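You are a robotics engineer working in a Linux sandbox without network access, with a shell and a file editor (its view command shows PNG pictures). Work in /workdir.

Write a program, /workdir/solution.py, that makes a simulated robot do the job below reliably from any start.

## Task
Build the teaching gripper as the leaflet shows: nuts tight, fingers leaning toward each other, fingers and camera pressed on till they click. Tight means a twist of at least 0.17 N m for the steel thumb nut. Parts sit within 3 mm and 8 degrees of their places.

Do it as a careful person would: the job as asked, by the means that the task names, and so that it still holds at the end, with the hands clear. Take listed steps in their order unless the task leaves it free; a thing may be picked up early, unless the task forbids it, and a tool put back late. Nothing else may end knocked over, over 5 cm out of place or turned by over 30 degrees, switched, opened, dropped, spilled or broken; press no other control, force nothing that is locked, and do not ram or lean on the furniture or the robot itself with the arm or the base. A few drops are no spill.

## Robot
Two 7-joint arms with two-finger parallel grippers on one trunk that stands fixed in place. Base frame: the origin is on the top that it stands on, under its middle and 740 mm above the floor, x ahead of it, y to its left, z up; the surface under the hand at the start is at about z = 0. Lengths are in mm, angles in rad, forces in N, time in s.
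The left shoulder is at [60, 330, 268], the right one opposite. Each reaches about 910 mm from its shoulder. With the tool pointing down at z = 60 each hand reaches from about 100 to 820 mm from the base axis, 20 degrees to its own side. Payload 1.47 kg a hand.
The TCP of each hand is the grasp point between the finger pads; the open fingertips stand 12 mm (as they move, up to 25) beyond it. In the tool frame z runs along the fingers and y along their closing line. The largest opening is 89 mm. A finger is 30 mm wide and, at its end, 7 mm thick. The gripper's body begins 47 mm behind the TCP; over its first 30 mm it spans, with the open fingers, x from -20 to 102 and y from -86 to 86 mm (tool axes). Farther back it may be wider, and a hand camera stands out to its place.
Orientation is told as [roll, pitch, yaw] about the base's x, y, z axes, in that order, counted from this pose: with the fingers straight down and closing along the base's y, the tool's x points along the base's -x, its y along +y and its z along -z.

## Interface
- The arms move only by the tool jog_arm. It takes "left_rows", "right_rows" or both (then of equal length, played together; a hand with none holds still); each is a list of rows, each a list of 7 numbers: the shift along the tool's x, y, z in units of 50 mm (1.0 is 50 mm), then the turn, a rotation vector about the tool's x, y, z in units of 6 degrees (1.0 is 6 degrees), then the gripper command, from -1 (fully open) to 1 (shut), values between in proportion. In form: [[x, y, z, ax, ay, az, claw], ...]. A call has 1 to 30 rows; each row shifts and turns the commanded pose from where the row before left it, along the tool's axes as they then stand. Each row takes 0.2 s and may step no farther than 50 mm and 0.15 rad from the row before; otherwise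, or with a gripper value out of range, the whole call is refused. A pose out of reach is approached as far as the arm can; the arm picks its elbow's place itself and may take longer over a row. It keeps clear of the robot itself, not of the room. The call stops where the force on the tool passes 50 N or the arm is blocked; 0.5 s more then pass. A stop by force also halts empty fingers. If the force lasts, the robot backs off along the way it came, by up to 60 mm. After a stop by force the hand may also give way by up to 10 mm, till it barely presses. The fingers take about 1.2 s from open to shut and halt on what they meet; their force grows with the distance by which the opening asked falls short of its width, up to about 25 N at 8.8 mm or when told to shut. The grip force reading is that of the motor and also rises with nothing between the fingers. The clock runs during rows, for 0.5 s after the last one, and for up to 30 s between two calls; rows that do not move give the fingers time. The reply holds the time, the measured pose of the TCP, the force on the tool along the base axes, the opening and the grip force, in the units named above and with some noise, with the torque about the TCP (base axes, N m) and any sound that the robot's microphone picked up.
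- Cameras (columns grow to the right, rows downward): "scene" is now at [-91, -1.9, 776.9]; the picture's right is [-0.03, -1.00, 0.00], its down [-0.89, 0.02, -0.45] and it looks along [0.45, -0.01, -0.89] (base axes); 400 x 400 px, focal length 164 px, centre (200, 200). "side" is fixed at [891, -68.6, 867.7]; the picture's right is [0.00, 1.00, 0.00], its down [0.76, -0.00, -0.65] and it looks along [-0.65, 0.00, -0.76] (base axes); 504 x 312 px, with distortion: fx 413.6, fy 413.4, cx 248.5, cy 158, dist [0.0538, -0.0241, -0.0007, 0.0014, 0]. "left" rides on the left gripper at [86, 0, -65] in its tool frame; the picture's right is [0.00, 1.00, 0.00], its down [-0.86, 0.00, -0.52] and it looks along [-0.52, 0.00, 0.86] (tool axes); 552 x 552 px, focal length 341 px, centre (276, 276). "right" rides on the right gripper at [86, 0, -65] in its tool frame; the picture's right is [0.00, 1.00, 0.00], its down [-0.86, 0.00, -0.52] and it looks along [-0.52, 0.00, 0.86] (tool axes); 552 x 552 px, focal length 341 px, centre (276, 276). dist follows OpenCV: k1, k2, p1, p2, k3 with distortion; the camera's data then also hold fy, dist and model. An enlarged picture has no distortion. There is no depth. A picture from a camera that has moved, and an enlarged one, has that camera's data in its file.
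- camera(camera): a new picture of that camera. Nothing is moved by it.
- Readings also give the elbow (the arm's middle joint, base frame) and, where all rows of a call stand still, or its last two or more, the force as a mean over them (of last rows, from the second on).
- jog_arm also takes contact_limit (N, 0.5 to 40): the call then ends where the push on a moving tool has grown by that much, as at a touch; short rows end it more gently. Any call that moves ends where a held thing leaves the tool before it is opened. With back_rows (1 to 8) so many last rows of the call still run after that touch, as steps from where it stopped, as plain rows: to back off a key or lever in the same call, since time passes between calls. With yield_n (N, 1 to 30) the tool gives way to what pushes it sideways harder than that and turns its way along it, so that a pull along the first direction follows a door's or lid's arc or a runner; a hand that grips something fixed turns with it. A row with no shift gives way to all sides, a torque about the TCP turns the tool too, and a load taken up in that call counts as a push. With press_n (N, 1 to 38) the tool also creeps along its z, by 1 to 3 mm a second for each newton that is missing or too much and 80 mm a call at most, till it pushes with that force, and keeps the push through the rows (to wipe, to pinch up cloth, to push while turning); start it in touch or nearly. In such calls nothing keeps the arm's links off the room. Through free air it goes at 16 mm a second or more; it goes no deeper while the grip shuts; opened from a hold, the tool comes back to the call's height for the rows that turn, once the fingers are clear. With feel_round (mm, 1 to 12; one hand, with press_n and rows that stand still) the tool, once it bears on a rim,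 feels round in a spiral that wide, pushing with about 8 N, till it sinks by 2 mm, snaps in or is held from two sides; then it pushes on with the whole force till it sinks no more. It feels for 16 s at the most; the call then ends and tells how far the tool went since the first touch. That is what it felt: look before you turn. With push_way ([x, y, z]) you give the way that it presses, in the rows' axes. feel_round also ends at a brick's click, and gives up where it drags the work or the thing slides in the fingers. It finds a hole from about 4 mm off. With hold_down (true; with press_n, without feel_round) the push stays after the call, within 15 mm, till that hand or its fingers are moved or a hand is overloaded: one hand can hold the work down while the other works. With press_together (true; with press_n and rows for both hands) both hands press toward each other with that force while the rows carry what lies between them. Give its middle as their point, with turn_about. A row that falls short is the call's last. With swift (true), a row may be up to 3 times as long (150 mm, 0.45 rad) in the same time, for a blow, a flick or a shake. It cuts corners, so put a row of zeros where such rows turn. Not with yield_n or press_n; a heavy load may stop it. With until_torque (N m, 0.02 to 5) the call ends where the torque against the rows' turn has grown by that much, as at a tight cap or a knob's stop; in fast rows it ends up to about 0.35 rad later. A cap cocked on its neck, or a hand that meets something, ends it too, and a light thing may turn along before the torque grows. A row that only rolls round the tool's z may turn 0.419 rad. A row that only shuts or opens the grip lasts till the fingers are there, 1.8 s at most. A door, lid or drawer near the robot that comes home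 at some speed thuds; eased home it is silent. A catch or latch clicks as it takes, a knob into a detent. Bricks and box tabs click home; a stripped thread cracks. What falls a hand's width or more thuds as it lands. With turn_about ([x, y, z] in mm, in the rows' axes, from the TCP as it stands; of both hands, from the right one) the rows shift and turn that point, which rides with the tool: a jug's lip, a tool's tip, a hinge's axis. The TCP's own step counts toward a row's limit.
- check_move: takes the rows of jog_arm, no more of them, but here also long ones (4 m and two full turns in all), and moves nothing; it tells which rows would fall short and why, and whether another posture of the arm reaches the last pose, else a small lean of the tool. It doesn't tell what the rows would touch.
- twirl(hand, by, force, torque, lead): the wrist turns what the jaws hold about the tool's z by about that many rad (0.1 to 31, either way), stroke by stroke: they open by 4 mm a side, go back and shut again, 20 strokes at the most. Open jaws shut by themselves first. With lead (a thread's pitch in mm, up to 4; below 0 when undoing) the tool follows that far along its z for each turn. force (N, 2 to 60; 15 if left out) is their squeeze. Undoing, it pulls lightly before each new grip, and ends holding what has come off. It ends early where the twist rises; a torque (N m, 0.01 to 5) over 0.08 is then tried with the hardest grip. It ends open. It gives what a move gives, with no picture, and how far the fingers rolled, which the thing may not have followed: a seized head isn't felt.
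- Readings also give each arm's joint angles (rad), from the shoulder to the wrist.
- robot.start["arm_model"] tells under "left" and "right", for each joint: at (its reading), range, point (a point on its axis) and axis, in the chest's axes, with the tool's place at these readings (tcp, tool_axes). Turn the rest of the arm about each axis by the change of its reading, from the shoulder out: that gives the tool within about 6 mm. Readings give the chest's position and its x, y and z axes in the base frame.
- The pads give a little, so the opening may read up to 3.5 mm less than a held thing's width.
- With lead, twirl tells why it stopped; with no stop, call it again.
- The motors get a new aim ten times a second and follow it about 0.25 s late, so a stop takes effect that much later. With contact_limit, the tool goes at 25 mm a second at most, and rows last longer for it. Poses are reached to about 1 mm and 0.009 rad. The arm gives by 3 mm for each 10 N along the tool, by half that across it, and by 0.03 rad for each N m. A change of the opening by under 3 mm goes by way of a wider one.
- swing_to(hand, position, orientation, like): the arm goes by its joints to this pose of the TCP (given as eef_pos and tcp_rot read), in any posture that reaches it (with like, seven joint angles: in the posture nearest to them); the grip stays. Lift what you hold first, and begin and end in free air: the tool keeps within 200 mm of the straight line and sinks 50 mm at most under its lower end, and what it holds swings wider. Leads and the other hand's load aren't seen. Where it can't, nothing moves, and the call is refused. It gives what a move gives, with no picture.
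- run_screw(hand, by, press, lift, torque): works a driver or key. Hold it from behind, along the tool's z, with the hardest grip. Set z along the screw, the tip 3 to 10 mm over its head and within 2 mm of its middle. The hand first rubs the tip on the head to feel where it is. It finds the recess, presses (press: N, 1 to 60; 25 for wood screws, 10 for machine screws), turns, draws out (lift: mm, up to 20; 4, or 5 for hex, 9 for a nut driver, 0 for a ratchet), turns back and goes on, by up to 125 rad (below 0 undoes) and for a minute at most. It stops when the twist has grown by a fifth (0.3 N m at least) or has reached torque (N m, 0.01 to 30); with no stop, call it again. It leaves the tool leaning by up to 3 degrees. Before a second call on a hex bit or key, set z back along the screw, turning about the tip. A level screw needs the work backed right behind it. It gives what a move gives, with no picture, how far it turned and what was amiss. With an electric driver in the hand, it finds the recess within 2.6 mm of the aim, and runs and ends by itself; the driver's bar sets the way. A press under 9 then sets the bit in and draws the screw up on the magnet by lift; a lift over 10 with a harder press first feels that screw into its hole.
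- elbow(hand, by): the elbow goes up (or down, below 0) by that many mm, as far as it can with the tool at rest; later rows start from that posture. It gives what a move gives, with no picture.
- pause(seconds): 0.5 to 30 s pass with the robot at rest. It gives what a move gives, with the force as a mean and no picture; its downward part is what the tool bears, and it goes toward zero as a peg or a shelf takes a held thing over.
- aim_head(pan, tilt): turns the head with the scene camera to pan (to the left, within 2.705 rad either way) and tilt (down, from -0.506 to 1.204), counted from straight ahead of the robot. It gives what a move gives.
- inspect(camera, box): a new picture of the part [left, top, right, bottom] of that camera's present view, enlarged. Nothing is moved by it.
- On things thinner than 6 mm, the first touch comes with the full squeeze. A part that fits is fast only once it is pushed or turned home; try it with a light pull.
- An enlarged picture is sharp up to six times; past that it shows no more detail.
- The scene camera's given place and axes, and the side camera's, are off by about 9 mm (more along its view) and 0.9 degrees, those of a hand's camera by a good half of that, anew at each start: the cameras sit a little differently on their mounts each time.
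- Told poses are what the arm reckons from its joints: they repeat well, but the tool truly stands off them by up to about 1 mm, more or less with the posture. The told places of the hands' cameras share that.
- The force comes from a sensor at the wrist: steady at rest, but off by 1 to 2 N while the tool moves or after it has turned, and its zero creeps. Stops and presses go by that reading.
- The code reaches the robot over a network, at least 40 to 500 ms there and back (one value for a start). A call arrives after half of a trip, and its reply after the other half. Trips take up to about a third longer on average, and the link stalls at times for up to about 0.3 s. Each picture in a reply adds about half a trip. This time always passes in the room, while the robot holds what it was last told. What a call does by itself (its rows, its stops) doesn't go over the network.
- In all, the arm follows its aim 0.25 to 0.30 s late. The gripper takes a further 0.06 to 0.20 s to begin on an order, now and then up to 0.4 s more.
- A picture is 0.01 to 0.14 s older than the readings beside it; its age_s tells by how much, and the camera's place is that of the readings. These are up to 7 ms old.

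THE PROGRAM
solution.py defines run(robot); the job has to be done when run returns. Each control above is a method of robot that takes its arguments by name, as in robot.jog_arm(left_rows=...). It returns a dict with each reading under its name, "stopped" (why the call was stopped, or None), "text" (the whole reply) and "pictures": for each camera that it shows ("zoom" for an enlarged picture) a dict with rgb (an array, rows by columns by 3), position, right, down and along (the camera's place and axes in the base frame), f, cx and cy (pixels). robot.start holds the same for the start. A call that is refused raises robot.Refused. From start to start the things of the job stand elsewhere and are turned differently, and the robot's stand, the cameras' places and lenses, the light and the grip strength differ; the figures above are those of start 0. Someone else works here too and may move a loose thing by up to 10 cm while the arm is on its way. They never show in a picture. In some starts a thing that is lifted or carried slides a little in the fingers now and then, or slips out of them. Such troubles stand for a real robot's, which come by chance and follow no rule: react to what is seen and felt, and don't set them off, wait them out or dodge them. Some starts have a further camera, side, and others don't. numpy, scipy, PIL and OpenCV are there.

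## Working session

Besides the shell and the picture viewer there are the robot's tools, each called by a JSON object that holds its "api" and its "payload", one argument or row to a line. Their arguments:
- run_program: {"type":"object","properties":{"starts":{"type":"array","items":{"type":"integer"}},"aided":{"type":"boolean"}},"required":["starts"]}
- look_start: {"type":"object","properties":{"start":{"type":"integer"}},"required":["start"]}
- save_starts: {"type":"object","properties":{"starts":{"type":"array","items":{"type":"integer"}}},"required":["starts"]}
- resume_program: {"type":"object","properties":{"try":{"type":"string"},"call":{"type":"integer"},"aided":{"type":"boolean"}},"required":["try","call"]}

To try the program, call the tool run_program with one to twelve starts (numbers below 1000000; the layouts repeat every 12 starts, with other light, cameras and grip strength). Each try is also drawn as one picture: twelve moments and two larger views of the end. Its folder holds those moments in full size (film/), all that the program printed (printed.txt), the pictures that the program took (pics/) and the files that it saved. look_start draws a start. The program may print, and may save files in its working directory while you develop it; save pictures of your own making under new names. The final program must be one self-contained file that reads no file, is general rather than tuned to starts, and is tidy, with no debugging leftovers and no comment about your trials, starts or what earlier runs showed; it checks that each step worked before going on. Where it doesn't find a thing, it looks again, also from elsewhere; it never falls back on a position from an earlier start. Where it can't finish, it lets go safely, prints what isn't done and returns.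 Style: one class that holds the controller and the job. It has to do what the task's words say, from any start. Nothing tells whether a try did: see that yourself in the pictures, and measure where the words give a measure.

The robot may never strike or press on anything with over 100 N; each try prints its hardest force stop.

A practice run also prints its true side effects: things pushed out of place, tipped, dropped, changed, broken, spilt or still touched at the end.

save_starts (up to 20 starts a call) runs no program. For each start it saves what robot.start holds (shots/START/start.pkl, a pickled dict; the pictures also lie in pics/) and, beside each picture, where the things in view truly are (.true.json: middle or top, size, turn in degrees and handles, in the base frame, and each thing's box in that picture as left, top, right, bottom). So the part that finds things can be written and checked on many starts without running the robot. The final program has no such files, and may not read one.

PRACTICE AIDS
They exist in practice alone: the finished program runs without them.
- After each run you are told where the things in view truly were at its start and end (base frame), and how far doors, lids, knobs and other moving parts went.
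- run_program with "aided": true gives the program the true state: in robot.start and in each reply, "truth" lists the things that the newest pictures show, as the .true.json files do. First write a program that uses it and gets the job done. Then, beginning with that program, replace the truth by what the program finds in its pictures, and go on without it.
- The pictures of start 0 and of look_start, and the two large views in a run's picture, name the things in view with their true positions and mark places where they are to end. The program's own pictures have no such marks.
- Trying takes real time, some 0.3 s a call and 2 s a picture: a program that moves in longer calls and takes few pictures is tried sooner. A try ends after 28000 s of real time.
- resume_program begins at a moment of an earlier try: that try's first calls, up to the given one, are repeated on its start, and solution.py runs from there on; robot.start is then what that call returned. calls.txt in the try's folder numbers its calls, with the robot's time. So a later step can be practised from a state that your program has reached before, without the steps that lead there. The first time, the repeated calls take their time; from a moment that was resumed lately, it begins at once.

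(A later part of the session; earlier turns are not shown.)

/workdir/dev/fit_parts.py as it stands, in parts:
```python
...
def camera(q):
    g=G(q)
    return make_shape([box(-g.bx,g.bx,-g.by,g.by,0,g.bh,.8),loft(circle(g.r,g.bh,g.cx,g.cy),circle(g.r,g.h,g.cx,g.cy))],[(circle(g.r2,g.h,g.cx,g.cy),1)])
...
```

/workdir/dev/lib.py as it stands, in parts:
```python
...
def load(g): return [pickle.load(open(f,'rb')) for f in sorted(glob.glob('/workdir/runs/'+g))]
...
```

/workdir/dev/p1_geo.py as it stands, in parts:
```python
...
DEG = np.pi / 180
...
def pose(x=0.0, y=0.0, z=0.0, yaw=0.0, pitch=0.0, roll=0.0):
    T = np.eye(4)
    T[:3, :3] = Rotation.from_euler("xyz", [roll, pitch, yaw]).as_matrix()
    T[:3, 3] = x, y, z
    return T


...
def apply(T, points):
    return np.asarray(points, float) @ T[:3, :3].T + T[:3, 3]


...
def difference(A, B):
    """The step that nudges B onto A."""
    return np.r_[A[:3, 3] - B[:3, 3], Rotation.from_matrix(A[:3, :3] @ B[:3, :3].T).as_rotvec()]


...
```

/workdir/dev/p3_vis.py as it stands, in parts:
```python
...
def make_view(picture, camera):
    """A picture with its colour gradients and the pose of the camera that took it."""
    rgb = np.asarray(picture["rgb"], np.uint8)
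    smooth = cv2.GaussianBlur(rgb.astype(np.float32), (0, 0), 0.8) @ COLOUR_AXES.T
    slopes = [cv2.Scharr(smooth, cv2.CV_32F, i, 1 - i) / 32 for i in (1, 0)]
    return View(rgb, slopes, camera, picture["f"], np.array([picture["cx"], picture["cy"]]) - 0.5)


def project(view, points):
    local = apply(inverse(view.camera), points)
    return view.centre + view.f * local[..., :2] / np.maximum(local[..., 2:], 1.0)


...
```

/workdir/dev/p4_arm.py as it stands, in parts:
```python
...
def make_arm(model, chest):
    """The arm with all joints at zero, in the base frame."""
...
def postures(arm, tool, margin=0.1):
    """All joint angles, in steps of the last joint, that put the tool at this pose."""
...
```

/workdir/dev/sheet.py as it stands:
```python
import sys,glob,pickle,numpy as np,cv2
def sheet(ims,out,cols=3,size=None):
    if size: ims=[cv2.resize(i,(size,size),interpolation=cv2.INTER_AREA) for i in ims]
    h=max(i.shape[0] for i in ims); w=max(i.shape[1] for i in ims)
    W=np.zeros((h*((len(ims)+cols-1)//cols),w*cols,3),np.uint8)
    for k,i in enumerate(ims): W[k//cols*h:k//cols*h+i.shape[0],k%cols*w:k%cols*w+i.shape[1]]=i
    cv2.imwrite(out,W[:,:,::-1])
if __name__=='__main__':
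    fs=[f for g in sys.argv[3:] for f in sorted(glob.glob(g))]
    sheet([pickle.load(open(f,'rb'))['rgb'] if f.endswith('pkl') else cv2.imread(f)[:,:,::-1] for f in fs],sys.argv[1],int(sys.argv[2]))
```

View /workdir/pics/a.png

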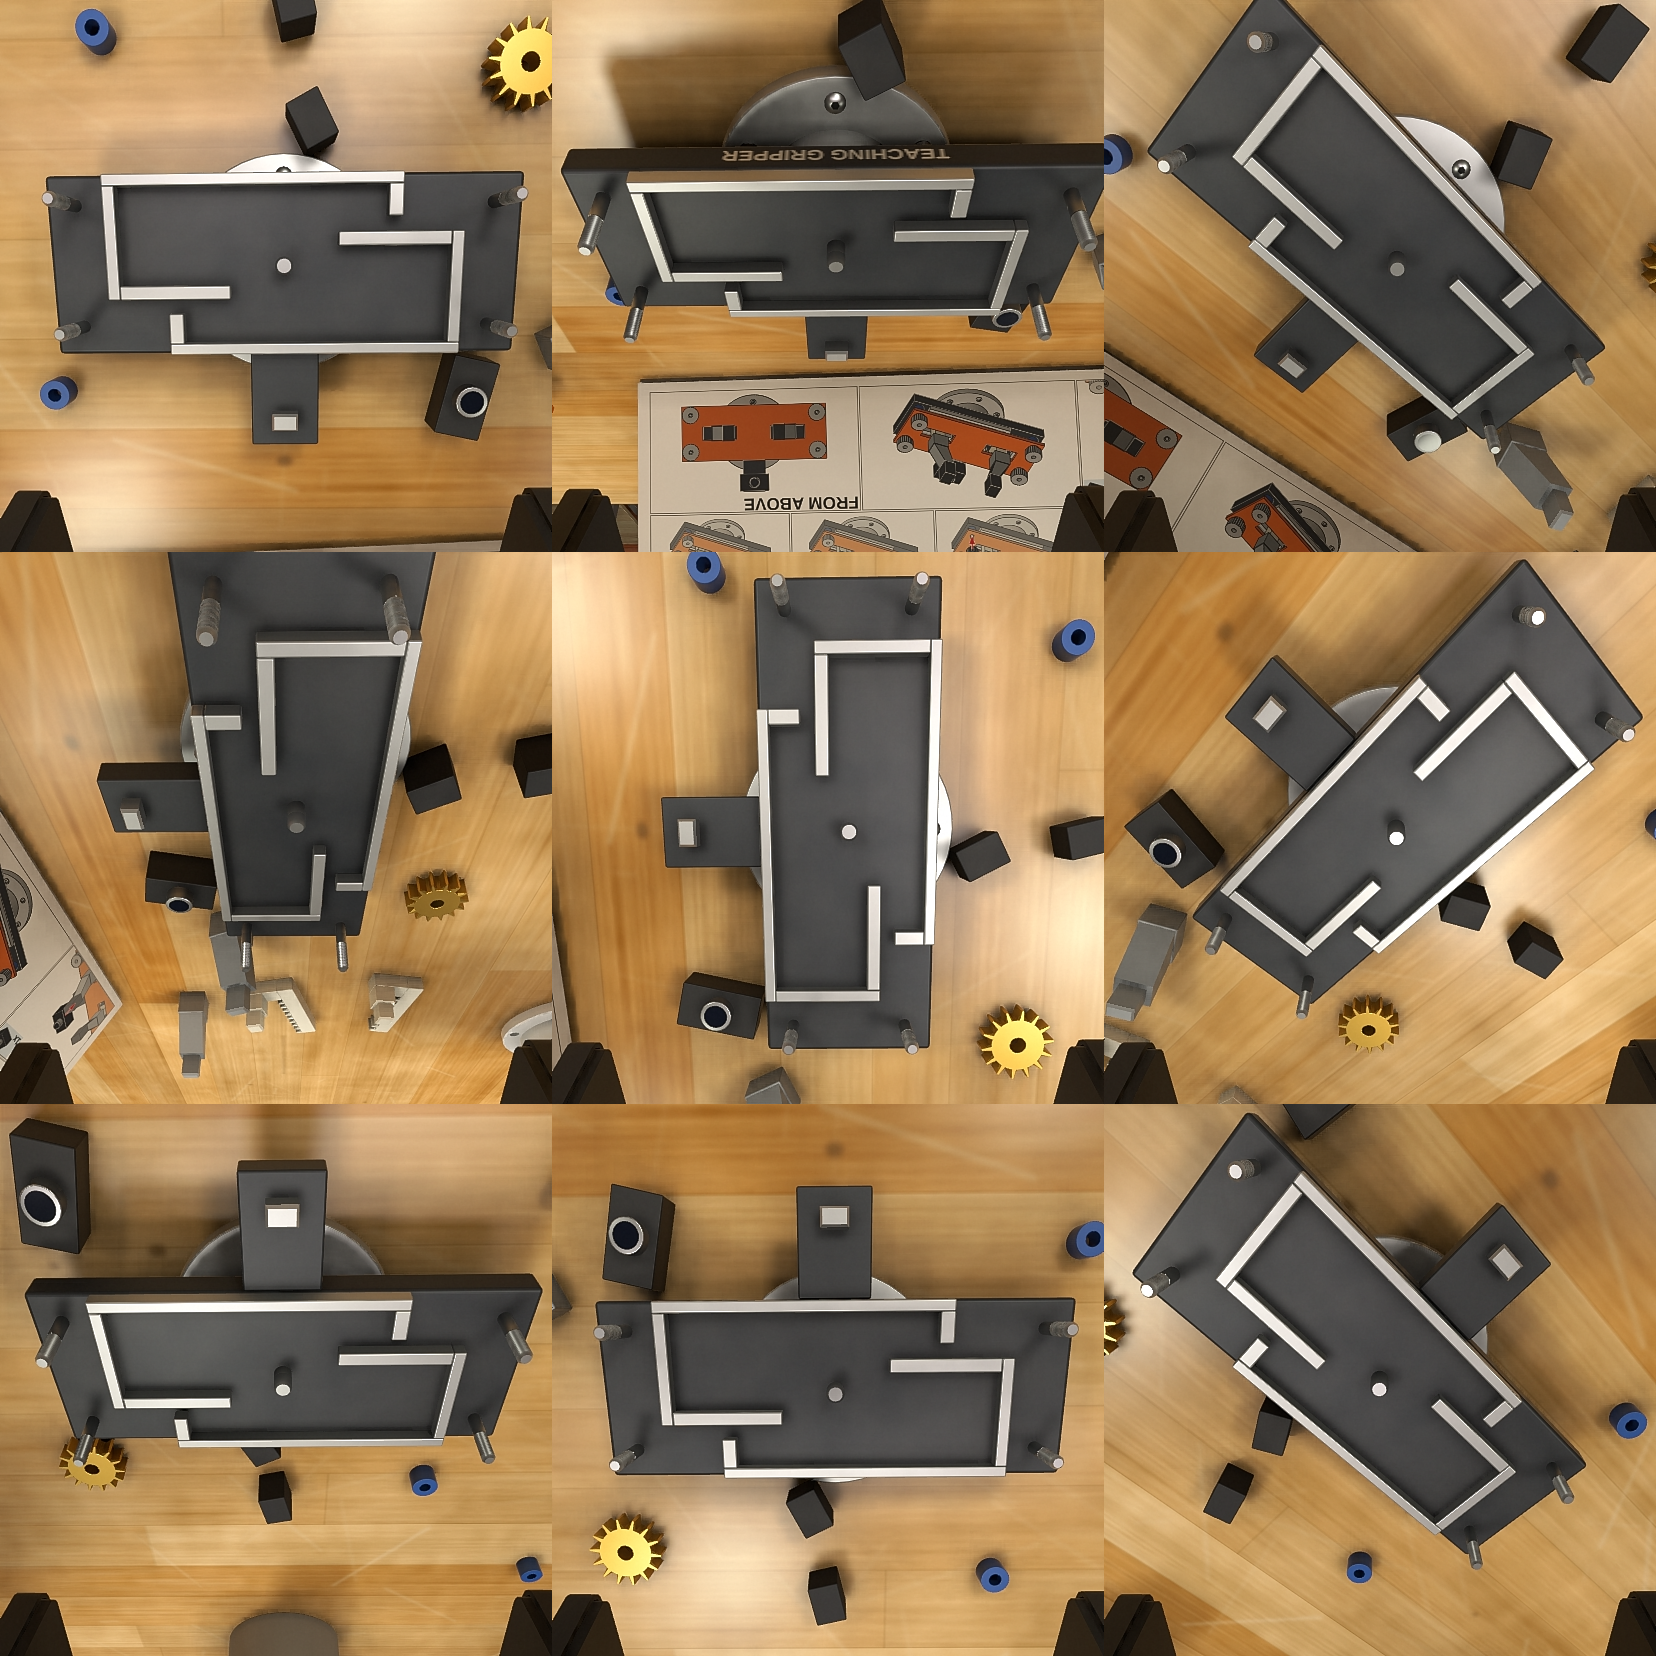

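View /workdir/pics/l2.png

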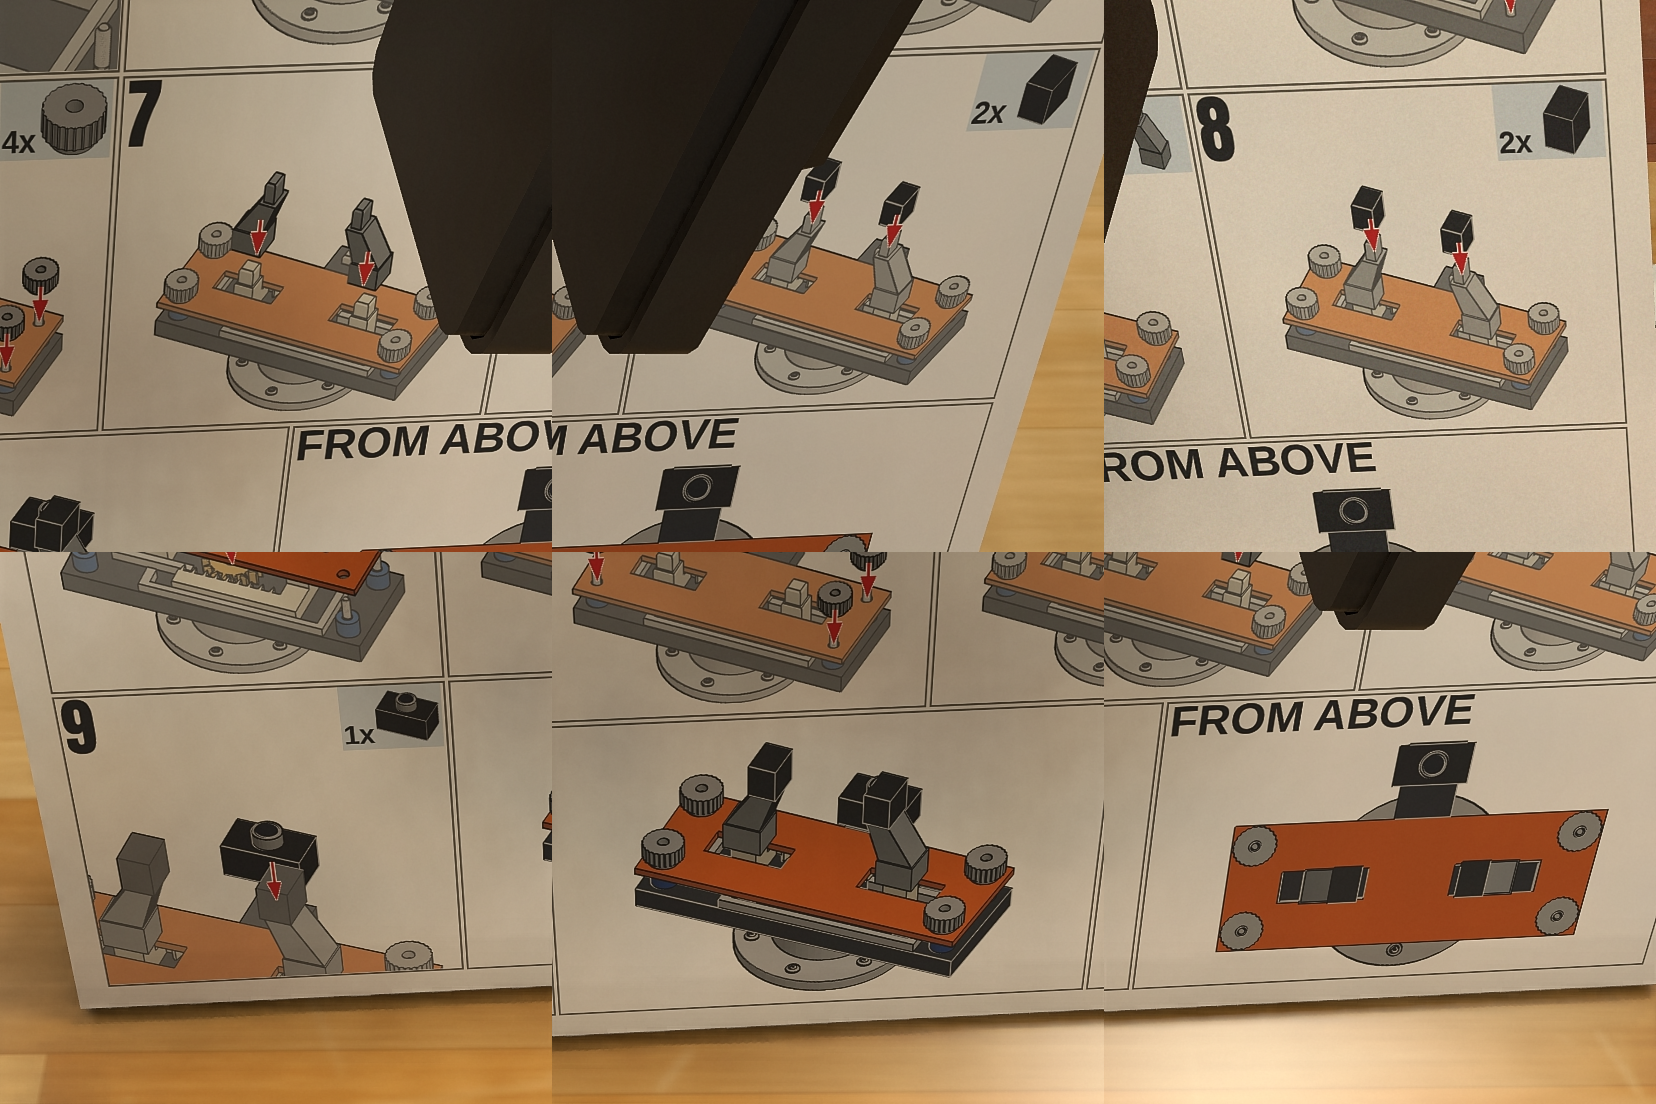

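```bash
cd /workdir; python dev/sheet.py pics/a.png 4 "runs/005_start0/shot_01[0157]*.pkl" "runs/005_start0/shot_02[0268]*.pkl" "runs/006_start0/shot_00[679]*.pkl" "runs/006_start0/shot_013*.pkl"; python -c "
import cv2
im=cv2.imread('pics/a.png'); cv2.imwrite('pics/a.png',cv2.resize(im,None,fx=.7,fy=.7,interpolation=cv2.INTER_AREA))
import pickle
d=pickle.load(open('shots/0/start.pkl','rb')); print(d.keys()); print(d['arm_model'])
for s in range(12):
    d=pickle.load(open(f'shots/{s}/start.pkl','rb')); print(s,d['left_eef_pos'],d['left_tcp_rot'],d['left_joint angles'],d['right_eef_pos'],d['right_joint angles'],d['chest position'],d['head pan, tilt'],list(d['pictures']))
"
```

```text
dict_keys(['stopped', 'text', 'time', 'left_eef_pos', 'left_tcp_rot', 'left_wrist_force', 'left_moment', 'left_opening', 'left_grasp_force', 'left_joint angles', 'left_elbow', 'right_eef_pos', 'right_tcp_rot', 'right_wrist_force', 'right_moment', 'right_opening', 'right_grasp_force', 'right_joint angles', 'right_elbow', 'chest position', 'chest axes', 'head pan, tilt', 'pictures', 'arm_model'])
{'left': {'at': [1.07146, -0.45221, -0.40631, 2.13838, -0.1775, 1.42698, -2.41746], 'range': [[-3.05433, 3.05433], [-2.02458, 2.05949], [-3.05433, 3.05433], [-0.05236, 3.15905], [-3.05433, 3.05433], [-1.65806, 3.10669], [-3.05433, 3.05433]], 'point': [[60.0, 330.0, 0.0], [60.0, 330.0, 0.0], [-1.3, 442.4, 263.6], [37.7, 414.3, 284.7], [307.9, 191.5, 310.5], [307.9, 191.5, 310.5], [364.6, 141.2, 213.4]], 'axis': [[0.0, 0.0, -1.0], [0.8779, 0.4788, 0.0], [0.2092, -0.3837, -0.8995], [0.6363, 0.7519, -0.1727], [-0.7386, 0.6583, 0.145], [0.6656, 0.7463, 0.002], [-0.0001, -0.0026, 1.0]], 'slides': [False, False, False, False, False, False, False], 'tcp': [364.7, 141.6, 63.6], 'tool_axes': [[-1.0, 0.0041,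 -0.0001], [0.0041, 1.0, 0.0026], [0.0001, 0.0026, -1.0]]}, 'right': {'at': [1.10462, -0.53372, -0.43651, 2.13489, -0.21764, 1.50011, -2.40332], 'range': [[-3.05433, 3.05433], [-2.02458, 2.05949], [-3.05433, 3.05433], [-0.05236, 3.15905], [-3.05433, 3.05433], [-1.65806, 3.10669], [-3.05433, 3.05433]], 'point': [[60.0, -330.0, 0.0], [60.0, -330.0, 0.0], [-7.0, -463.2, 252.3], [31.2, -436.6, 276.5], [299.1, -215.4, 327.8], [299.1, -215.4, 327.8], [355.3, -164.2, 230.8]], 'axis': [[0.0, 0.0, 1.0], [-0.8933, 0.4494, 0.0], [-0.2286, -0.4545, 0.8609], [-0.6459, 0.7325, 0.2151], [0.7377, 0.6714, -0.0707], [-0.6731, 0.7396, -0.0002], [0.0, -0.0002, -1.0]], 'slides': [False, False, False, False, False, False, False], 'tcp': [355.3, -164.3, 81.0], 'tool_axes': [[-1.0, -0.0001, 0.0], [-0.0001, 1.0, -0.0002], [0.0, -0.0002, -1.0]]}}
0 [364.8, 141.7, 331.4] [0.002, 0.0, -0.003] [1.072, -0.452, -0.407, 2.138, -0.178, 1.428, -2.417] [355.4, -164.3, 349.0] [1.105, -0.534, -0.436, 2.135, -0.218, 1.501, -2.403] [0.1, -0.1, 267.9] [-0.028, 1.098] ['scene', 'right', 'left', 'side']
1 [370.1, 127.5, 321.6] [0.002, -0.002, -0.005] [1.07, -0.407, -0.398, 2.136, -0.161, 1.386, -2.416] [422.3, -189.2, 303.4] [1.438, -0.517, -0.855, 2.119, -0.391, 1.395, -2.416] [-0.0, 0.2, 267.8] [0.021, 1.119] ['scene', 'right', 'left', 'side']
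2 [370.0, 129.0, 302.9] [0.0, 0.0, 0.002] [1.059, -0.408, -0.401, 2.19, -0.161, 1.333, -2.414] [347.9, -179.0, 368.0] [1.096, -0.576, -0.428, 2.107, -0.227, 1.567, -2.414] [0.1, -0.0, 268.0] [0.007, 1.089] ['scene', 'right', 'left', 'side']
3 [372.3, 119.7, 300.3] [0.002, -0.003, -0.004] [0.899, -0.363, -0.258, 2.182, -0.098, 1.311, -2.463] [359.4, -155.4, 314.0] [1.073, -0.504, -0.428, 2.22, -0.204, 1.391, -2.41] [0.2, 0.0, 267.9] [-0.136, 1.066] ['scene', 'right', 'left', 'side']
4 [376.2, 108.8, 324.9] [0.0, 0.0, 0.0] [0.876, -0.326, -0.225, 2.084, -0.072, 1.377, -2.463] [381.0, -262.5, 309.8] [1.269, -0.787, -0.737, 2.255, -0.497, 1.531, -2.421] [0.0, -0.1, 267.9] [-0.08, 1.201] ['scene', 'right', 'left', 'side']
5 [376.9, 106.4, 372.6] [-0.002, -0.002, -0.002] [0.862, -0.304, -0.204, 1.93, -0.061, 1.508, -2.47] [396.2, -239.0, 298.9] [1.319, -0.7, -0.782, 2.238, -0.476, 1.457, -2.412] [0.0, -0.2, 268.0] [-0.066, 1.115] ['scene', 'right', 'left', 'side']
6 [403.8, 225.8, 314.6] [0.0, 0.0, 0.0] [0.642, -0.428, -0.283, 2.189, -0.119, 1.367, -2.735] [421.8, -191.1, 298.2] [1.412, -0.511, -0.843, 2.136, -0.384, 1.377, -2.428] [0.1, -0.1, 268.1] [-0.093, 1.108] ['scene', 'right', 'left', 'side']
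7 [361.0, 152.1, 316.0] [0.0, 0.0, 0.0] [1.073, -0.494, -0.424, 2.208, -0.199, 1.393, -2.412] [391.7, -246.9, 322.2] [1.3, -0.717, -0.744, 2.189, -0.463, 1.527, -2.426] [0.1, -0.0, 267.8] [-0.056, 1.091] ['scene', 'right', 'left', 'side']
8 [316.8, 48.6, 377.6] [0.0, 0.0, 0.0] [0.73, -0.316, 0.082, 1.932, 0.026, 1.525, -2.335] [327.9, -213.9, 370.6] [1.084, -0.709, -0.426, 2.169, -0.272, 1.628, -2.405] [0.1, -0.1, 268.1] [-0.162, 1.134] ['scene', 'right', 'left', 'side']
9 [376.2, 108.4, 299.4] [0.0, 0.0, -0.002] [0.667, -0.316, -0.047, 2.155, -0.016, 1.3, -2.517] [405.1, -223.9, 288.8] [1.361, -0.648, -0.82, 2.231, -0.464, 1.408, -2.405] [0.0, 0.2, 268.1] [-0.133, 1.087] ['scene', 'right', 'left', 'side']
10 [462.0, 15.6, 307.5] [-0.002, -0.002, -0.002] [0.459, 0.106, 0.218, 1.688, -0.024, 1.347, -2.463] [493.3, -448.8, 329.2] [-1.621, -0.323, 1.171, 1.852, 0.3, 1.426, 2.627] [-0.2, 0.1, 268.0] [0.052, 1.105] ['scene', 'right', 'left', 'side']
11 [382.6, 84.2, 347.7] [-0.002, -0.002, 0.0] [0.829, -0.251, -0.154, 1.957, -0.038, 1.431, -2.456] [385.6, -254.8, 295.7] [1.286, -0.77, -0.764, 2.281, -0.504, 1.482, -2.412] [-0.0, -0.0, 267.9] [-0.063, 0.955] ['scene', 'right', 'left', 'side']
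```

View /workdir/pics/a.png

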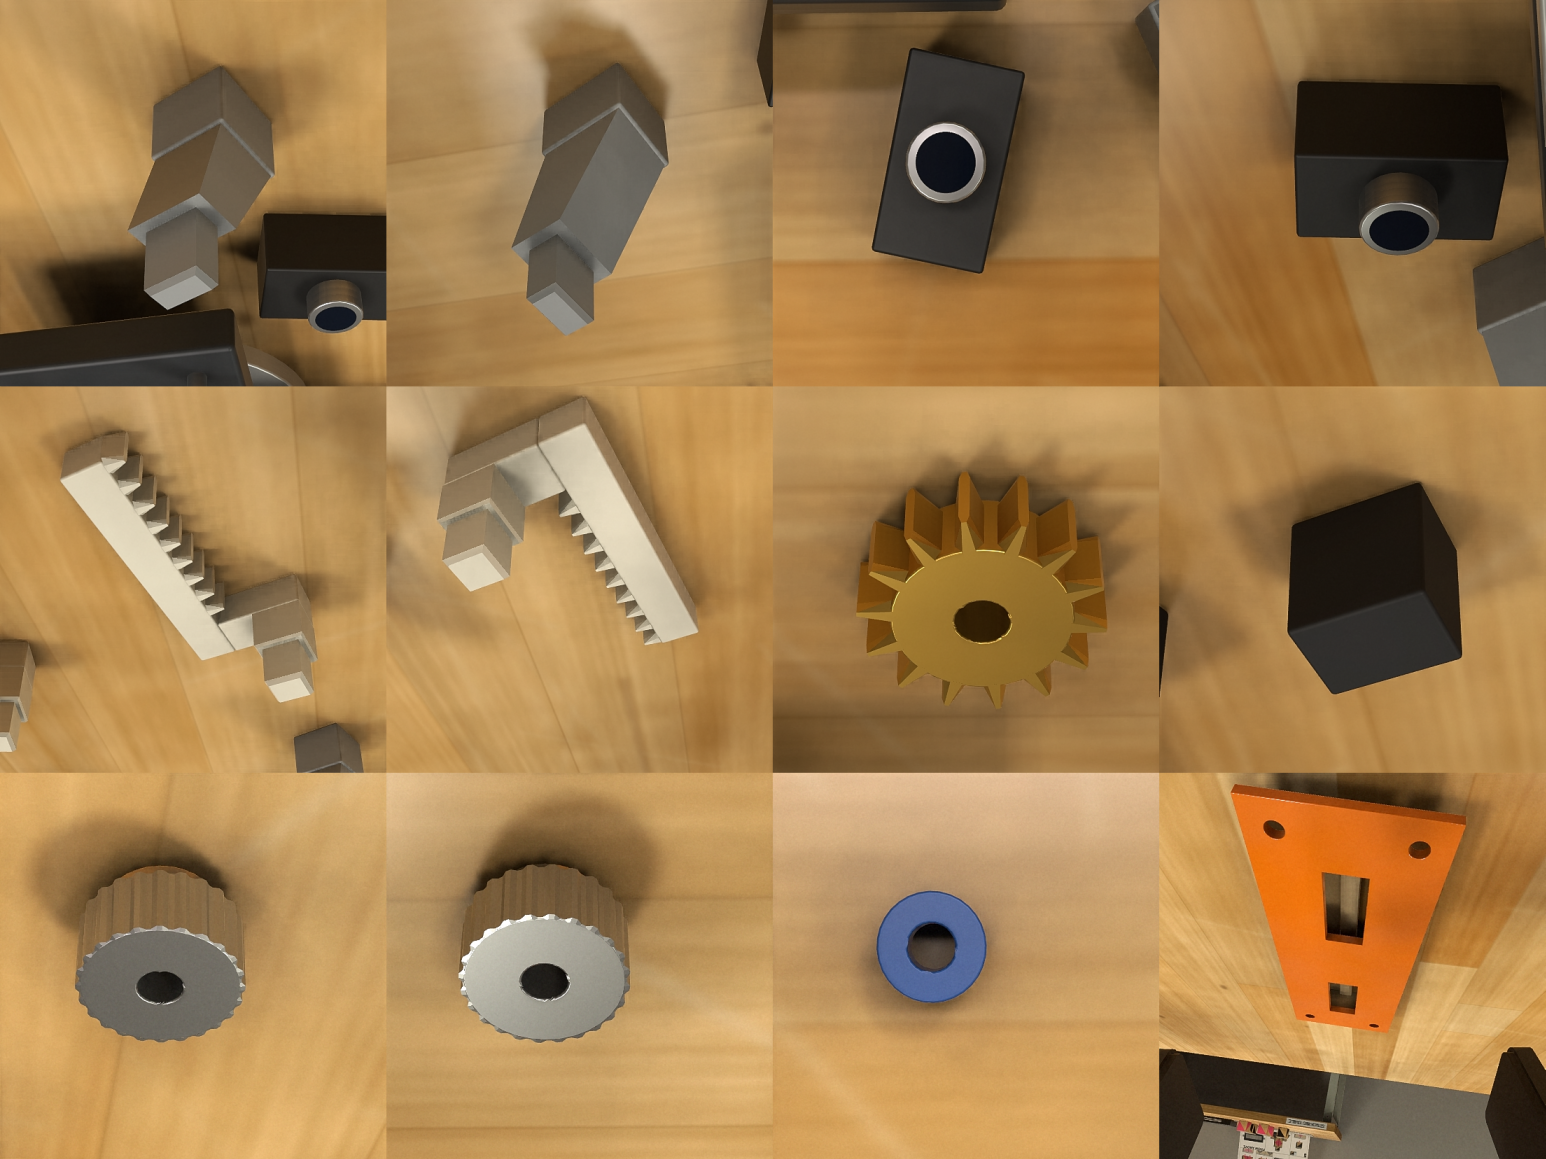

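```bash
cd /workdir; cat > dev/x_collect.py <<'EOF'
import pickle,time
np.set_printoptions(precision=3,suppress=True,linewidth=200)
DOWN=np.diag([-1.,1,-1,1])
NOM=np.eye(4); NOM[:3,:3]=Rotation.from_matrix(np.array([[0,1,0],[-.8557,0,-.5175],[-.5175,0,.8557]]).T).as_matrix(); NOM[:3,3]=86,0,-65
class X:
    def __init__(s,robot):
        s.r=robot; s.st=dict(robot.start); s.n=0
        s.arms={h:make_arm(robot.start['arm_model'][h],pose(*robot.start['chest position'])) for h in('left','right')}
    def meas(s,h):
        r,p,y=s.st[h+'_tcp_rot']; return pose(*s.st[h+'_eef_pos'],y,p,r)@DOWN
    def swing(s,h,T):
        q=postures(s.arms[h],T)
        if not len(q): print('no posture'); return False
        c=q[:,2]**2+q[:,4]**2+0.2*q[:,0]**2+4*np.maximum(np.abs(q[:,6])-2.6,0)**2
        q=q[c.argmin()]
        t=time.time(); t0=s.st['time']; q0=np.array(s.st[h+'_joint angles'])
        try: r=s.r.swing_to(hand=h,position=T[:3,3].tolist(),orientation=Rotation.from_matrix((T@DOWN)[:3,:3]).as_euler('xyz').tolist(),like=q.tolist())
        except s.r.Refused as e: print('REFUSED',h,T[:3,3],q,e); return False
        s.st.update(r)
        print('swing',h,T[:3,3],'err',difference(s.meas(h),T),'q',q,'dq',np.array(s.st[h+'_joint angles'])-q,'max move %.2f real %.1f sim %.1f'%(np.abs(q-q0).max(),time.time()-t,s.st['time']-t0),r['stopped'])
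        if s.n==0: print(r['text'])
        return True
    def shot(s,cam,name,box=None):
        t=time.time()
        r=s.r.camera(camera=cam) if box is None else s.r.inspect(camera=cam,box=[int(b) for b in box])
        d=dict(r['pictures'][cam if box is None else 'zoom']); d['cam']=cam; d['truth']=r.get('truth'); d['name']=name
        if cam!='scene': d['T']=s.meas(cam); d['opening']=s.st[cam+'_opening']
        d['q']={h:s.st[h+'_joint angles'] for h in s.arms}
        pickle.dump(d,open(f'shot_{s.n:03d}_{cam}_{name}.pkl','wb')); s.n+=1
        print('shot',name,d['rgb'].shape,d['f'],'%.1f'%(time.time()-t))
        return d
    def look(s,h,target,dist,yaw,pitch,off=10):
        T=pose(yaw=yaw*DEG,pitch=pitch*DEG)@DOWN
        T[:3,3]=np.array(target)-apply(T@NOM,dist*np.array([0,-np.sin(off*DEG),np.cos(off*DEG)]))
        return s.swing(h,T)
def run(robot):
    x=X(robot)
    pickle.dump(dict(robot.start),open('start.pkl','wb'))
    park={'left':pose(170,660,330,yaw=170*DEG)@DOWN,'right':pose(170,-660,330,yaw=-170*DEG)@DOWN}
    for h in park: x.swing(h,park[h])
    r=robot.aim_head(pan=0.0,tilt=1.1); x.st.update(r); print(r['text'], list(r.get('pictures',{})))
    d=x.shot('scene','full')
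    C=np.eye(4); C[:3,:3]=np.c_[d['right'],d['down'],d['along']]; C[:3,3]=d['position']; v=make_view(d,C)
    for X0 in (180,430):
        for Y0 in (270,0,-270):
            u,w=project(v,np.array([X0,Y0,0.])); k=d['f']*0.22
            x.shot('scene','tile',[u-k,w-k,int(u-k)+int(2*k),int(w-k)+int(2*k)])
    for h,sg in (('left',1),('right',-1)):
        for yaw,pitch in ((200,21),(110,0),(20,21)):
            if x.look(h,(330,0,45),240,sg*yaw,pitch): x.shot(h,'base')
        for claw in (-0.4,0.6):
            x.st.update(robot.jog_arm(**{h+'_rows':[[0,0,0,0,0,0,claw]]})); x.shot(h,'jaws',[86,172,466,552])
        x.st.update(robot.jog_arm(**{h+'_rows':[[0,0,0,0,0,0,-1]]}))
        for tg,yaw,pitch in (((420,sg*230,0),60,21),((220,sg*150,0),110,21),((190,sg*350,0),180,-10)):
            if x.look(h,tg,330,sg*yaw,pitch): x.shot(h,'over')
        x.swing(h,park[h])
EOF
cat dev/p1_geo.py dev/p2_shapes.py dev/p3_vis.py dev/p4_arm.py dev/x_collect.py > solution.py
```

```text
(no output)
```

{"api": "run_program", "payload": {
  "starts": [10],
  "aided": true
}}

```text
start 10: the program ran to its end; ended at 72 s after 46 calls; force stops 0; side effects: none; picture: runs/007_start10/film.png
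truly, at the start (base frame, mm): brass pinion middle [161.0, 143.0, 6.0], turned -114.0 degrees; toothed rack middle [237.0, 332.0, 20.0], turned -51.0 degrees; toothed rack middle [350.0, 280.0, 20.0], turned -128.0 degrees; spacer middle [219.0, -189.0, 7.0], turned -78.0 degrees; spacer middle [352.0, -116.0, 7.0], turned -86.0 degrees; spacer middle [392.0, -80.0, 7.0], turned -80.0 degrees; spacer middle [255.0, -227.0, 7.0], turned -82.0 degrees; slotted cover middle [439.0, -302.0, 19.0], turned -97.0 degrees; rubber tip middle [219.0, -79.0, 12.0], turned -57.0 degrees; rubber tip middle [282.0, -130.0, 12.0], turned -70.0 degrees; steel thumb nut middle [322.0, -209.0, 8.0], turned -105.0 degrees; steel thumb nut middle [160.0, -353.0, 8.0], turned -125.0 degrees; steel thumb nut middle [233.0, -304.0, 8.0], turned -73.0 degrees; steel thumb nut middle [316.0, -273.0, 8.0], turned -86.0 degrees; gripper finger middle [429.0, 203.0, 34.0], turned -78.0 degrees; gripper finger middle [342.0, 148.0, 34.0], turned -90.0 degrees
truly, at the end (base frame, mm): brass pinion middle [161.0, 143.0, 6.0], turned -114.0 degrees; toothed rack middle [237.0, 332.0, 20.0], turned -51.0 degrees; toothed rack middle [350.0, 280.0, 20.0], turned -128.0 degrees; spacer middle [219.0, -189.0, 7.0], turned -78.0 degrees; spacer middle [352.0, -116.0, 7.0], turned -86.0 degrees; spacer middle [392.0, -80.0, 7.0], turned -80.0 degrees; spacer middle [255.0, -227.0, 7.0], turned -82.0 degrees; slotted cover middle [439.0, -302.0, 19.0], turned -97.0 degrees; rubber tip middle [219.0, -79.0, 12.0], turned -57.0 degrees; rubber tip middle [282.0, -130.0, 12.0], turned -70.0 degrees; steel thumb nut middle [322.0, -209.0, 8.0], turned -105.0 degrees; steel thumb nut middle [160.0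, -353.0, 8.0], turned -125.0 degrees; steel thumb nut middle [233.0, -304.0, 8.0], turned -73.0 degrees; steel thumb nut middle [316.0, -273.0, 8.0], turned -86.0 degrees; gripper finger middle [429.0, 203.0, 34.0], turned -78.0 degrees; gripper finger middle [342.0, 148.0, 34.0], turned -90.0 degrees
   1.381 -0.701] dq [-0.001 -0.005  0.004  0.002  0.004  0.     0.001] max move 1.55 real 3.1 sim 3.2 None
shot over (552, 552, 3) 340.8 1.7
swing left [264.792 350.    233.298] err [ 0.408  0.3   -0.298 -0.     0.003  0.002] q [-0.034 -0.814 -0.037  2.658 -0.037  1.472 -0.05 ] dq [ 0.006  0.006 -0.005 -0.003 -0.003  0.001  0.005] max move 0.70 real 1.7 sim 2.3 None
shot over (552, 552, 3) 340.8 1.1
swing left [170. 660. 330.] err [-0.6    0.6    0.    -0.001  0.004  0.002] q [-1.044 -0.451 -0.161  2.175 -0.071  1.413 -1.352] dq [ 0.013  0.002 -0.01  -0.004 -0.006  0.004  0.006] max move 1.31 real 3.1 sim 3.1 None
swing right [277.09   19.258 193.497] err [-0.19   0.242 -0.097 -0.002  0.001  0.002] q [ 0.922 -0.169  0.255  2.356 -0.397  0.968  1.753] dq [-0.081 -0.002  0.078 -0.     0.017 -0.003 -0.015] max move 3.11 real 4.7 sim 4.5 None
shot base (552, 552, 3) 340.8 1.9
swing right [330.222   0.611 203.812] err [ 0.278 -0.111  0.288  0.004 -0.001 -0.002] q [ 0.752 -0.115  0.129  2.239  0.017  1.016 -0.351] dq [ 0.088 -0.002 -0.085  0.004 -0.01  -0.005  0.011] max move 2.09 real 3.5 sim 3.9 None
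shot base (552, 552, 3) 340.8 1.4
swing right [382.91  -19.258 193.497] err [ 0.49  -0.142 -0.697  0.003  0.003  0.001] q [ 0.585  0.118  0.035  1.996  0.312  1.256 -2.303] dq [ 0.096  0.002 -0.103 -0.001  0.014  0.004 -0.015] max move 1.96 real 3.4 sim 3.7 None
shot base (552, 552, 3) 340.8 1.1
shot jaws (552, 552, 3) 495.0 1.4
shot jaws (552, 552, 3) 495.0 1.0
swing right [ 448.024 -278.539  238.496] err [-0.324 -0.161 -0.096 -0.003 -0.006 -0.001] q [-0.11  -0.12   0.062  2.14   0.322  1.339 -2.253] dq [ 0.044 -0.006 -0.041  0.007 -0.006 -0.007  0.005] max move 0.79 real 2.2 sim 2.1 None
shot over (552, 552, 3) 340.8 1.4
swing right [ 200.83  -202.668  238.496] err [-0.43  -0.032 -0.296  0.002  0.001 -0.   ] q [ 0.545 -1.506 -0.085  2.983  0.15   1.382 -0.701] dq [ 0.001 -0.004 -0.001  0.002 -0.002  0.002  0.003] max move 1.55 real 3.4 sim 3.3 None
shot over (552, 552, 3) 340.8 1.0
swing right [ 264.792 -350.     233.298] err [-0.192  0.3    0.002  0.002  0.001 -0.002] q [-0.034 -0.815 -0.037  2.658 -0.037  1.472 -0.05 ] dq [ 0.01   0.002 -0.008 -0.002 -0.003  0.003  0.006] max move 0.70 real 1.9 sim 2.3 None
shot over (552, 552, 3) 340.8 1.2
swing right [ 170. -660.  330.] err [ 0.    -0.4    0.2    0.001 -0.004 -0.003] q [-1.043 -0.452 -0.162  2.175 -0.071  1.413 -1.352] dq [ 0.008 -0.    -0.007 -0.    -0.001 -0.001  0.005] max move 1.31 real 2.8 sim 3.1 None
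```

```bash
cd /workdir; cat runs/007*/printed.txt | cut -c1-330
```

```text
swing left [170. 660. 330.] err [-0.6   -0.4    0.1   -0.003  0.001 -0.002] q [-1.044 -0.451 -0.161  2.175 -0.071  1.413 -1.352] dq [ 0.014 -0.001 -0.012 -0.    -0.004  0.004  0.003] max move 1.50 real 3.4 sim 2.8 None
time: 2.8
left_eef_pos: [169.4, 659.6, 330.1]
left_tcp_rot: [0.003, 0.0, 2.965]
left_wrist_force: [0.0, 1.0, 0.1]
left_moment: [-0.14, 0.0, 0.0]
left_opening: 88.7
left_grasp_force: 0.0
left_joint angles: [-1.03, -0.452, -0.173, 2.175, -0.075, 1.417, -1.349]
left_elbow: [10.1, 264.9, 554.1]
right_eef_pos: [493.4, -448.6, 329.1]
right_tcp_rot: [0.0, 0.0, 0.0]
right_wrist_force: [-0.1, 0.1, -0.1]
right_moment: [-0.01, -0.01, 0.01]
right_opening: 88.7
right_grasp_force: 0.0
right_joint angles: [-1.621, -0.323, 1.169, 1.852, 0.3, 1.426, 2.627]
right_elbow: [112.1, -259.0, 551.9]
chest position: [-0.2, 0.1, 268.0]
chest axes: [[1.0, 0.0001, 0.0], [-0.0001, 1.0, 0.0], [0.0, 0.0, 1.0]]
head pan, tilt: [0.052, 1.105]
swing right [ 170. -660.  330.] err [-0.2    0.     0.    -0.003 -0.001 -0.003] q [-1.043 -0.452 -0.162  2.175 -0.071  1.413 -1.352] dq [-0.022 -0.     0.017  0.003  0.006 -0.003 -0.004] max move 3.98 real 6.6 sim 5.4 None
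time: 8.2
left_eef_pos: [170.1, 659.9, 330.1]
left_tcp_rot: [0.001, 0.0, 2.967]
left_wrist_force: [0.0, 1.0, 0.1]
left_moment: [-0.13, 0.0, 0.01]
left_opening: 88.7
left_grasp_force: 0.0
left_joint angles: [-1.028, -0.45, -0.173, 2.173, -0.075, 1.415, -1.347]
left_elbow: [10.1, 264.9, 554.1]
right_eef_pos: [169.8, -660.0, 330.0]
right_tcp_rot: [0.003, 0.0, -2.97]
right_wrist_force: [0.1, -0.1, -0.1]
right_moment: [0.0, -0.01, 0.06]
right_opening: 88.7
right_grasp_force: 0.1
right_joint angles: [-1.065, -0.452, -0.145, 2.178, -0.065, 1.41, -1.356]
right_elbow: [14.0, -262.9, 553.9]
chest position: [-0.2, 0.1, 268.0]
chest axes: [[1.0, 0.0, 0.0], [0.0, 1.0, 0.0], [0.0, 0.0, 1.0]]
head pan, tilt: [0.052, 1.105]
time: 9.6
left_eef_pos: [170.1, 659.9, 330.1]
left_tcp_rot: [0.001, 0.0, 2.967]
left_wrist_force: [-0.1, 1.0, 0.2]
left_moment: [-0.14, -0.01, 0.0]
left_opening: 88.7
left_grasp_force: 0.0
left_joint angles: [-1.028, -0.45, -0.173, 2.173, -0.075, 1.415, -1.347]
left_elbow: [10.1, 264.9, 554.1]
right_eef_pos: [170.1, -660.0, 330.1]
right_tcp_rot: [0.004, 0.0, -2.972]
right_wrist_force: [0.1, 0.0, 0.1]
right_moment: [-0.01, -0.01, 0.05]
right_opening: 88.7
right_grasp_force: 0.0
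right_joint angles: [-1.065, -0.452, -0.143, 2.178, -0.065, 1.41, -1.354]
right_elbow: [14.0, -262.9, 553.9]
chest position: [-0.2, 0.1, 268.0]
chest axes: [[1.0, 0.0, 0.0], [0.0, 1.0, 0.0], [0.0, 0.0, 1.0]]
head pan, tilt: [0.0, 1.101] []
shot full (400, 400, 3) 159.4 0.9
shot tile (400, 400, 3) 910.6 1.2
shot tile (400, 400, 3) 910.6 1.0
shot tile (400, 400, 3) 910.6 1.2
shot tile (400, 400, 3) 910.6 1.2
shot tile (400, 400, 3) 910.6 1.1
shot tile (400, 400, 3) 910.6 1.1
swing left [277.09  -19.258 193.497] err [-0.79  -0.342  0.303 -0.003 -0.003  0.   ] q [ 0.922 -0.168  0.255  2.356 -0.397  0.968  1.753] dq [-0.028 -0.003  0.029  0.     0.006 -0.001  0.001] max move 3.10 real 6.1 sim 7.8 None
shot base (552, 552, 3) 340.8 1.7
swing left [330.222  -0.611 203.812] err [ 0.578  0.011  0.288 -0.001 -0.004  0.   ] q [ 0.749 -0.113  0.133  2.238  0.018  1.016 -0.351] dq [ 0.029 -0.002 -0.028  0.001 -0.006 -0.002  0.005] max move 2.10 real 4.4 sim 3.8 None
shot base (552, 552, 3) 340.8 1.4
swing left [382.91   19.258 193.497] err [ 0.29  -0.258  0.003  0.002  0.005  0.003] q [ 0.591  0.119  0.03   1.995  0.312  1.256 -2.303] dq [ 0.034  0.003 -0.039 -0.004  0.006  0.006 -0.001] max move 1.96 real 3.9 sim 3.7 None
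shot base (552, 552, 3) 340.8 1.8
shot jaws (552, 552, 3) 495.0 1.1
shot jaws (552, 552, 3) 495.0 1.2
swing left [448.024 278.539 238.496] err [-0.624  0.961 -0.296 -0.    -0.002 -0.   ] q [-0.116 -0.12   0.068  2.14   0.323  1.339 -2.253] dq [ 0.034 -0.004 -0.035  0.005 -0.004 -0.004 -0.002] max move 0.74 real 2.2 sim 1.8 None
shot over (552, 552, 3) 340.8 1.2
swing left [200.83  202.668 238.496] err [-0.13  -0.368 -0.296 -0.001 -0.002  0.001] q [ 0.546 -1.505 -0.084  2.983  0.15   1.381 -0.701] dq [-0.001 -0.005  0.004  0.002  0.004  0.     0.001] max move 1.55 real 3.1 sim 3.2 None
shot over (552, 552, 3) 340.8 1.7
swing left [264.792 350.    233.298] err [ 0.408  0.3   -0.298 -0.     0.003  0.002] q [-0.034 -0.814 -0.037  2.658 -0.037  1.472 -0.05 ] dq [ 0.006  0.006 -0.005 -0.003 -0.003  0.001  0.005] max move 0.70 real 1.7 sim 2.3 None
shot over (552, 552, 3) 340.8 1.1
swing left [170. 660. 330.] err [-0.6    0.6    0.    -0.001  0.004  0.002] q [-1.044 -0.451 -0.161  2.175 -0.071  1.413 -1.352] dq [ 0.013  0.002 -0.01  -0.004 -0.006  0.004  0.006] max move 1.31 real 3.1 sim 3.1 None
swing right [277.09   19.258 193.497] err [-0.19   0.242 -0.097 -0.002  0.001  0.002] q [ 0.922 -0.169  0.255  2.356 -0.397  0.968  1.753] dq [-0.081 -0.002  0.078 -0.     0.017 -0.003 -0.015] max move 3.11 real 4.7 sim 4.5 None
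shot base (552, 552, 3) 340.8 1.9
swing right [330.222   0.611 203.812] err [ 0.278 -0.111  0.288  0.004 -0.001 -0.002] q [ 0.752 -0.115  0.129  2.239  0.017  1.016 -0.351] dq [ 0.088 -0.002 -0.085  0.004 -0.01  -0.005  0.011] max move 2.09 real 3.5 sim 3.9 None
shot base (552, 552, 3) 340.8 1.4
swing right [382.91  -19.258 193.497] err [ 0.49  -0.142 -0.697  0.003  0.003  0.001] q [ 0.585  0.118  0.035  1.996  0.312  1.256 -2.303] dq [ 0.096  0.002 -0.103 -0.001  0.014  0.004 -0.015] max move 1.96 real 3.4 sim 3.7 None
shot base (552, 552, 3) 340.8 1.1
shot jaws (552, 552, 3) 495.0 1.4
shot jaws (552, 552, 3) 495.0 1.0
swing right [ 448.024 -278.539  238.496] err [-0.324 -0.161 -0.096 -0.003 -0.006 -0.001] q [-0.11  -0.12   0.062  2.14   0.322  1.339 -2.253] dq [ 0.044 -0.006 -0.041  0.007 -0.006 -0.007  0.005] max move 0.79 real 2.2 sim 2.1 None
shot over (552, 552, 3) 340.8 1.4
swing right [ 200.83  -202.668  238.496] err [-0.43  -0.032 -0.296  0.002  0.001 -0.   ] q [ 0.545 -1.506 -0.085  2.983  0.15   1.382 -0.701] dq [ 0.001 -0.004 -0.001  0.002 -0.002  0.002  0.003] max move 1.55 real 3.4 sim 3.3 None
shot over (552, 552, 3) 340.8 1.0
swing right [ 264.792 -350.     233.298] err [-0.192  0.3    0.002  0.002  0.001 -0.002] q [-0.034 -0.815 -0.037  2.658 -0.037  1.472 -0.05 ] dq [ 0.01   0.002 -0.008 -0.002 -0.003  0.003  0.006] max move 0.70 real 1.9 sim 2.3 None
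shot over (552, 552, 3) 340.8 1.2
swing right [ 170. -660.  330.] err [ 0.    -0.4    0.2    0.001 -0.004 -0.003] q [-1.043 -0.452 -0.162  2.175 -0.071  1.413 -1.352] dq [ 0.008 -0.    -0.007 -0.    -0.001 -0.001  0.005] max move 1.31 real 2.8 sim 3.1 None
```

```bash
cd /workdir; python - <<'EOF'
import sys; sys.path.insert(0,'dev')
from lib import *
D=load('007*/shot_*.pkl')
sheet([d['rgb'] for d in D if d['name']!='jaws']+[D[10]['rgb']],'pics/a.png',5,400)
EOF
```

```text
(no output)
```

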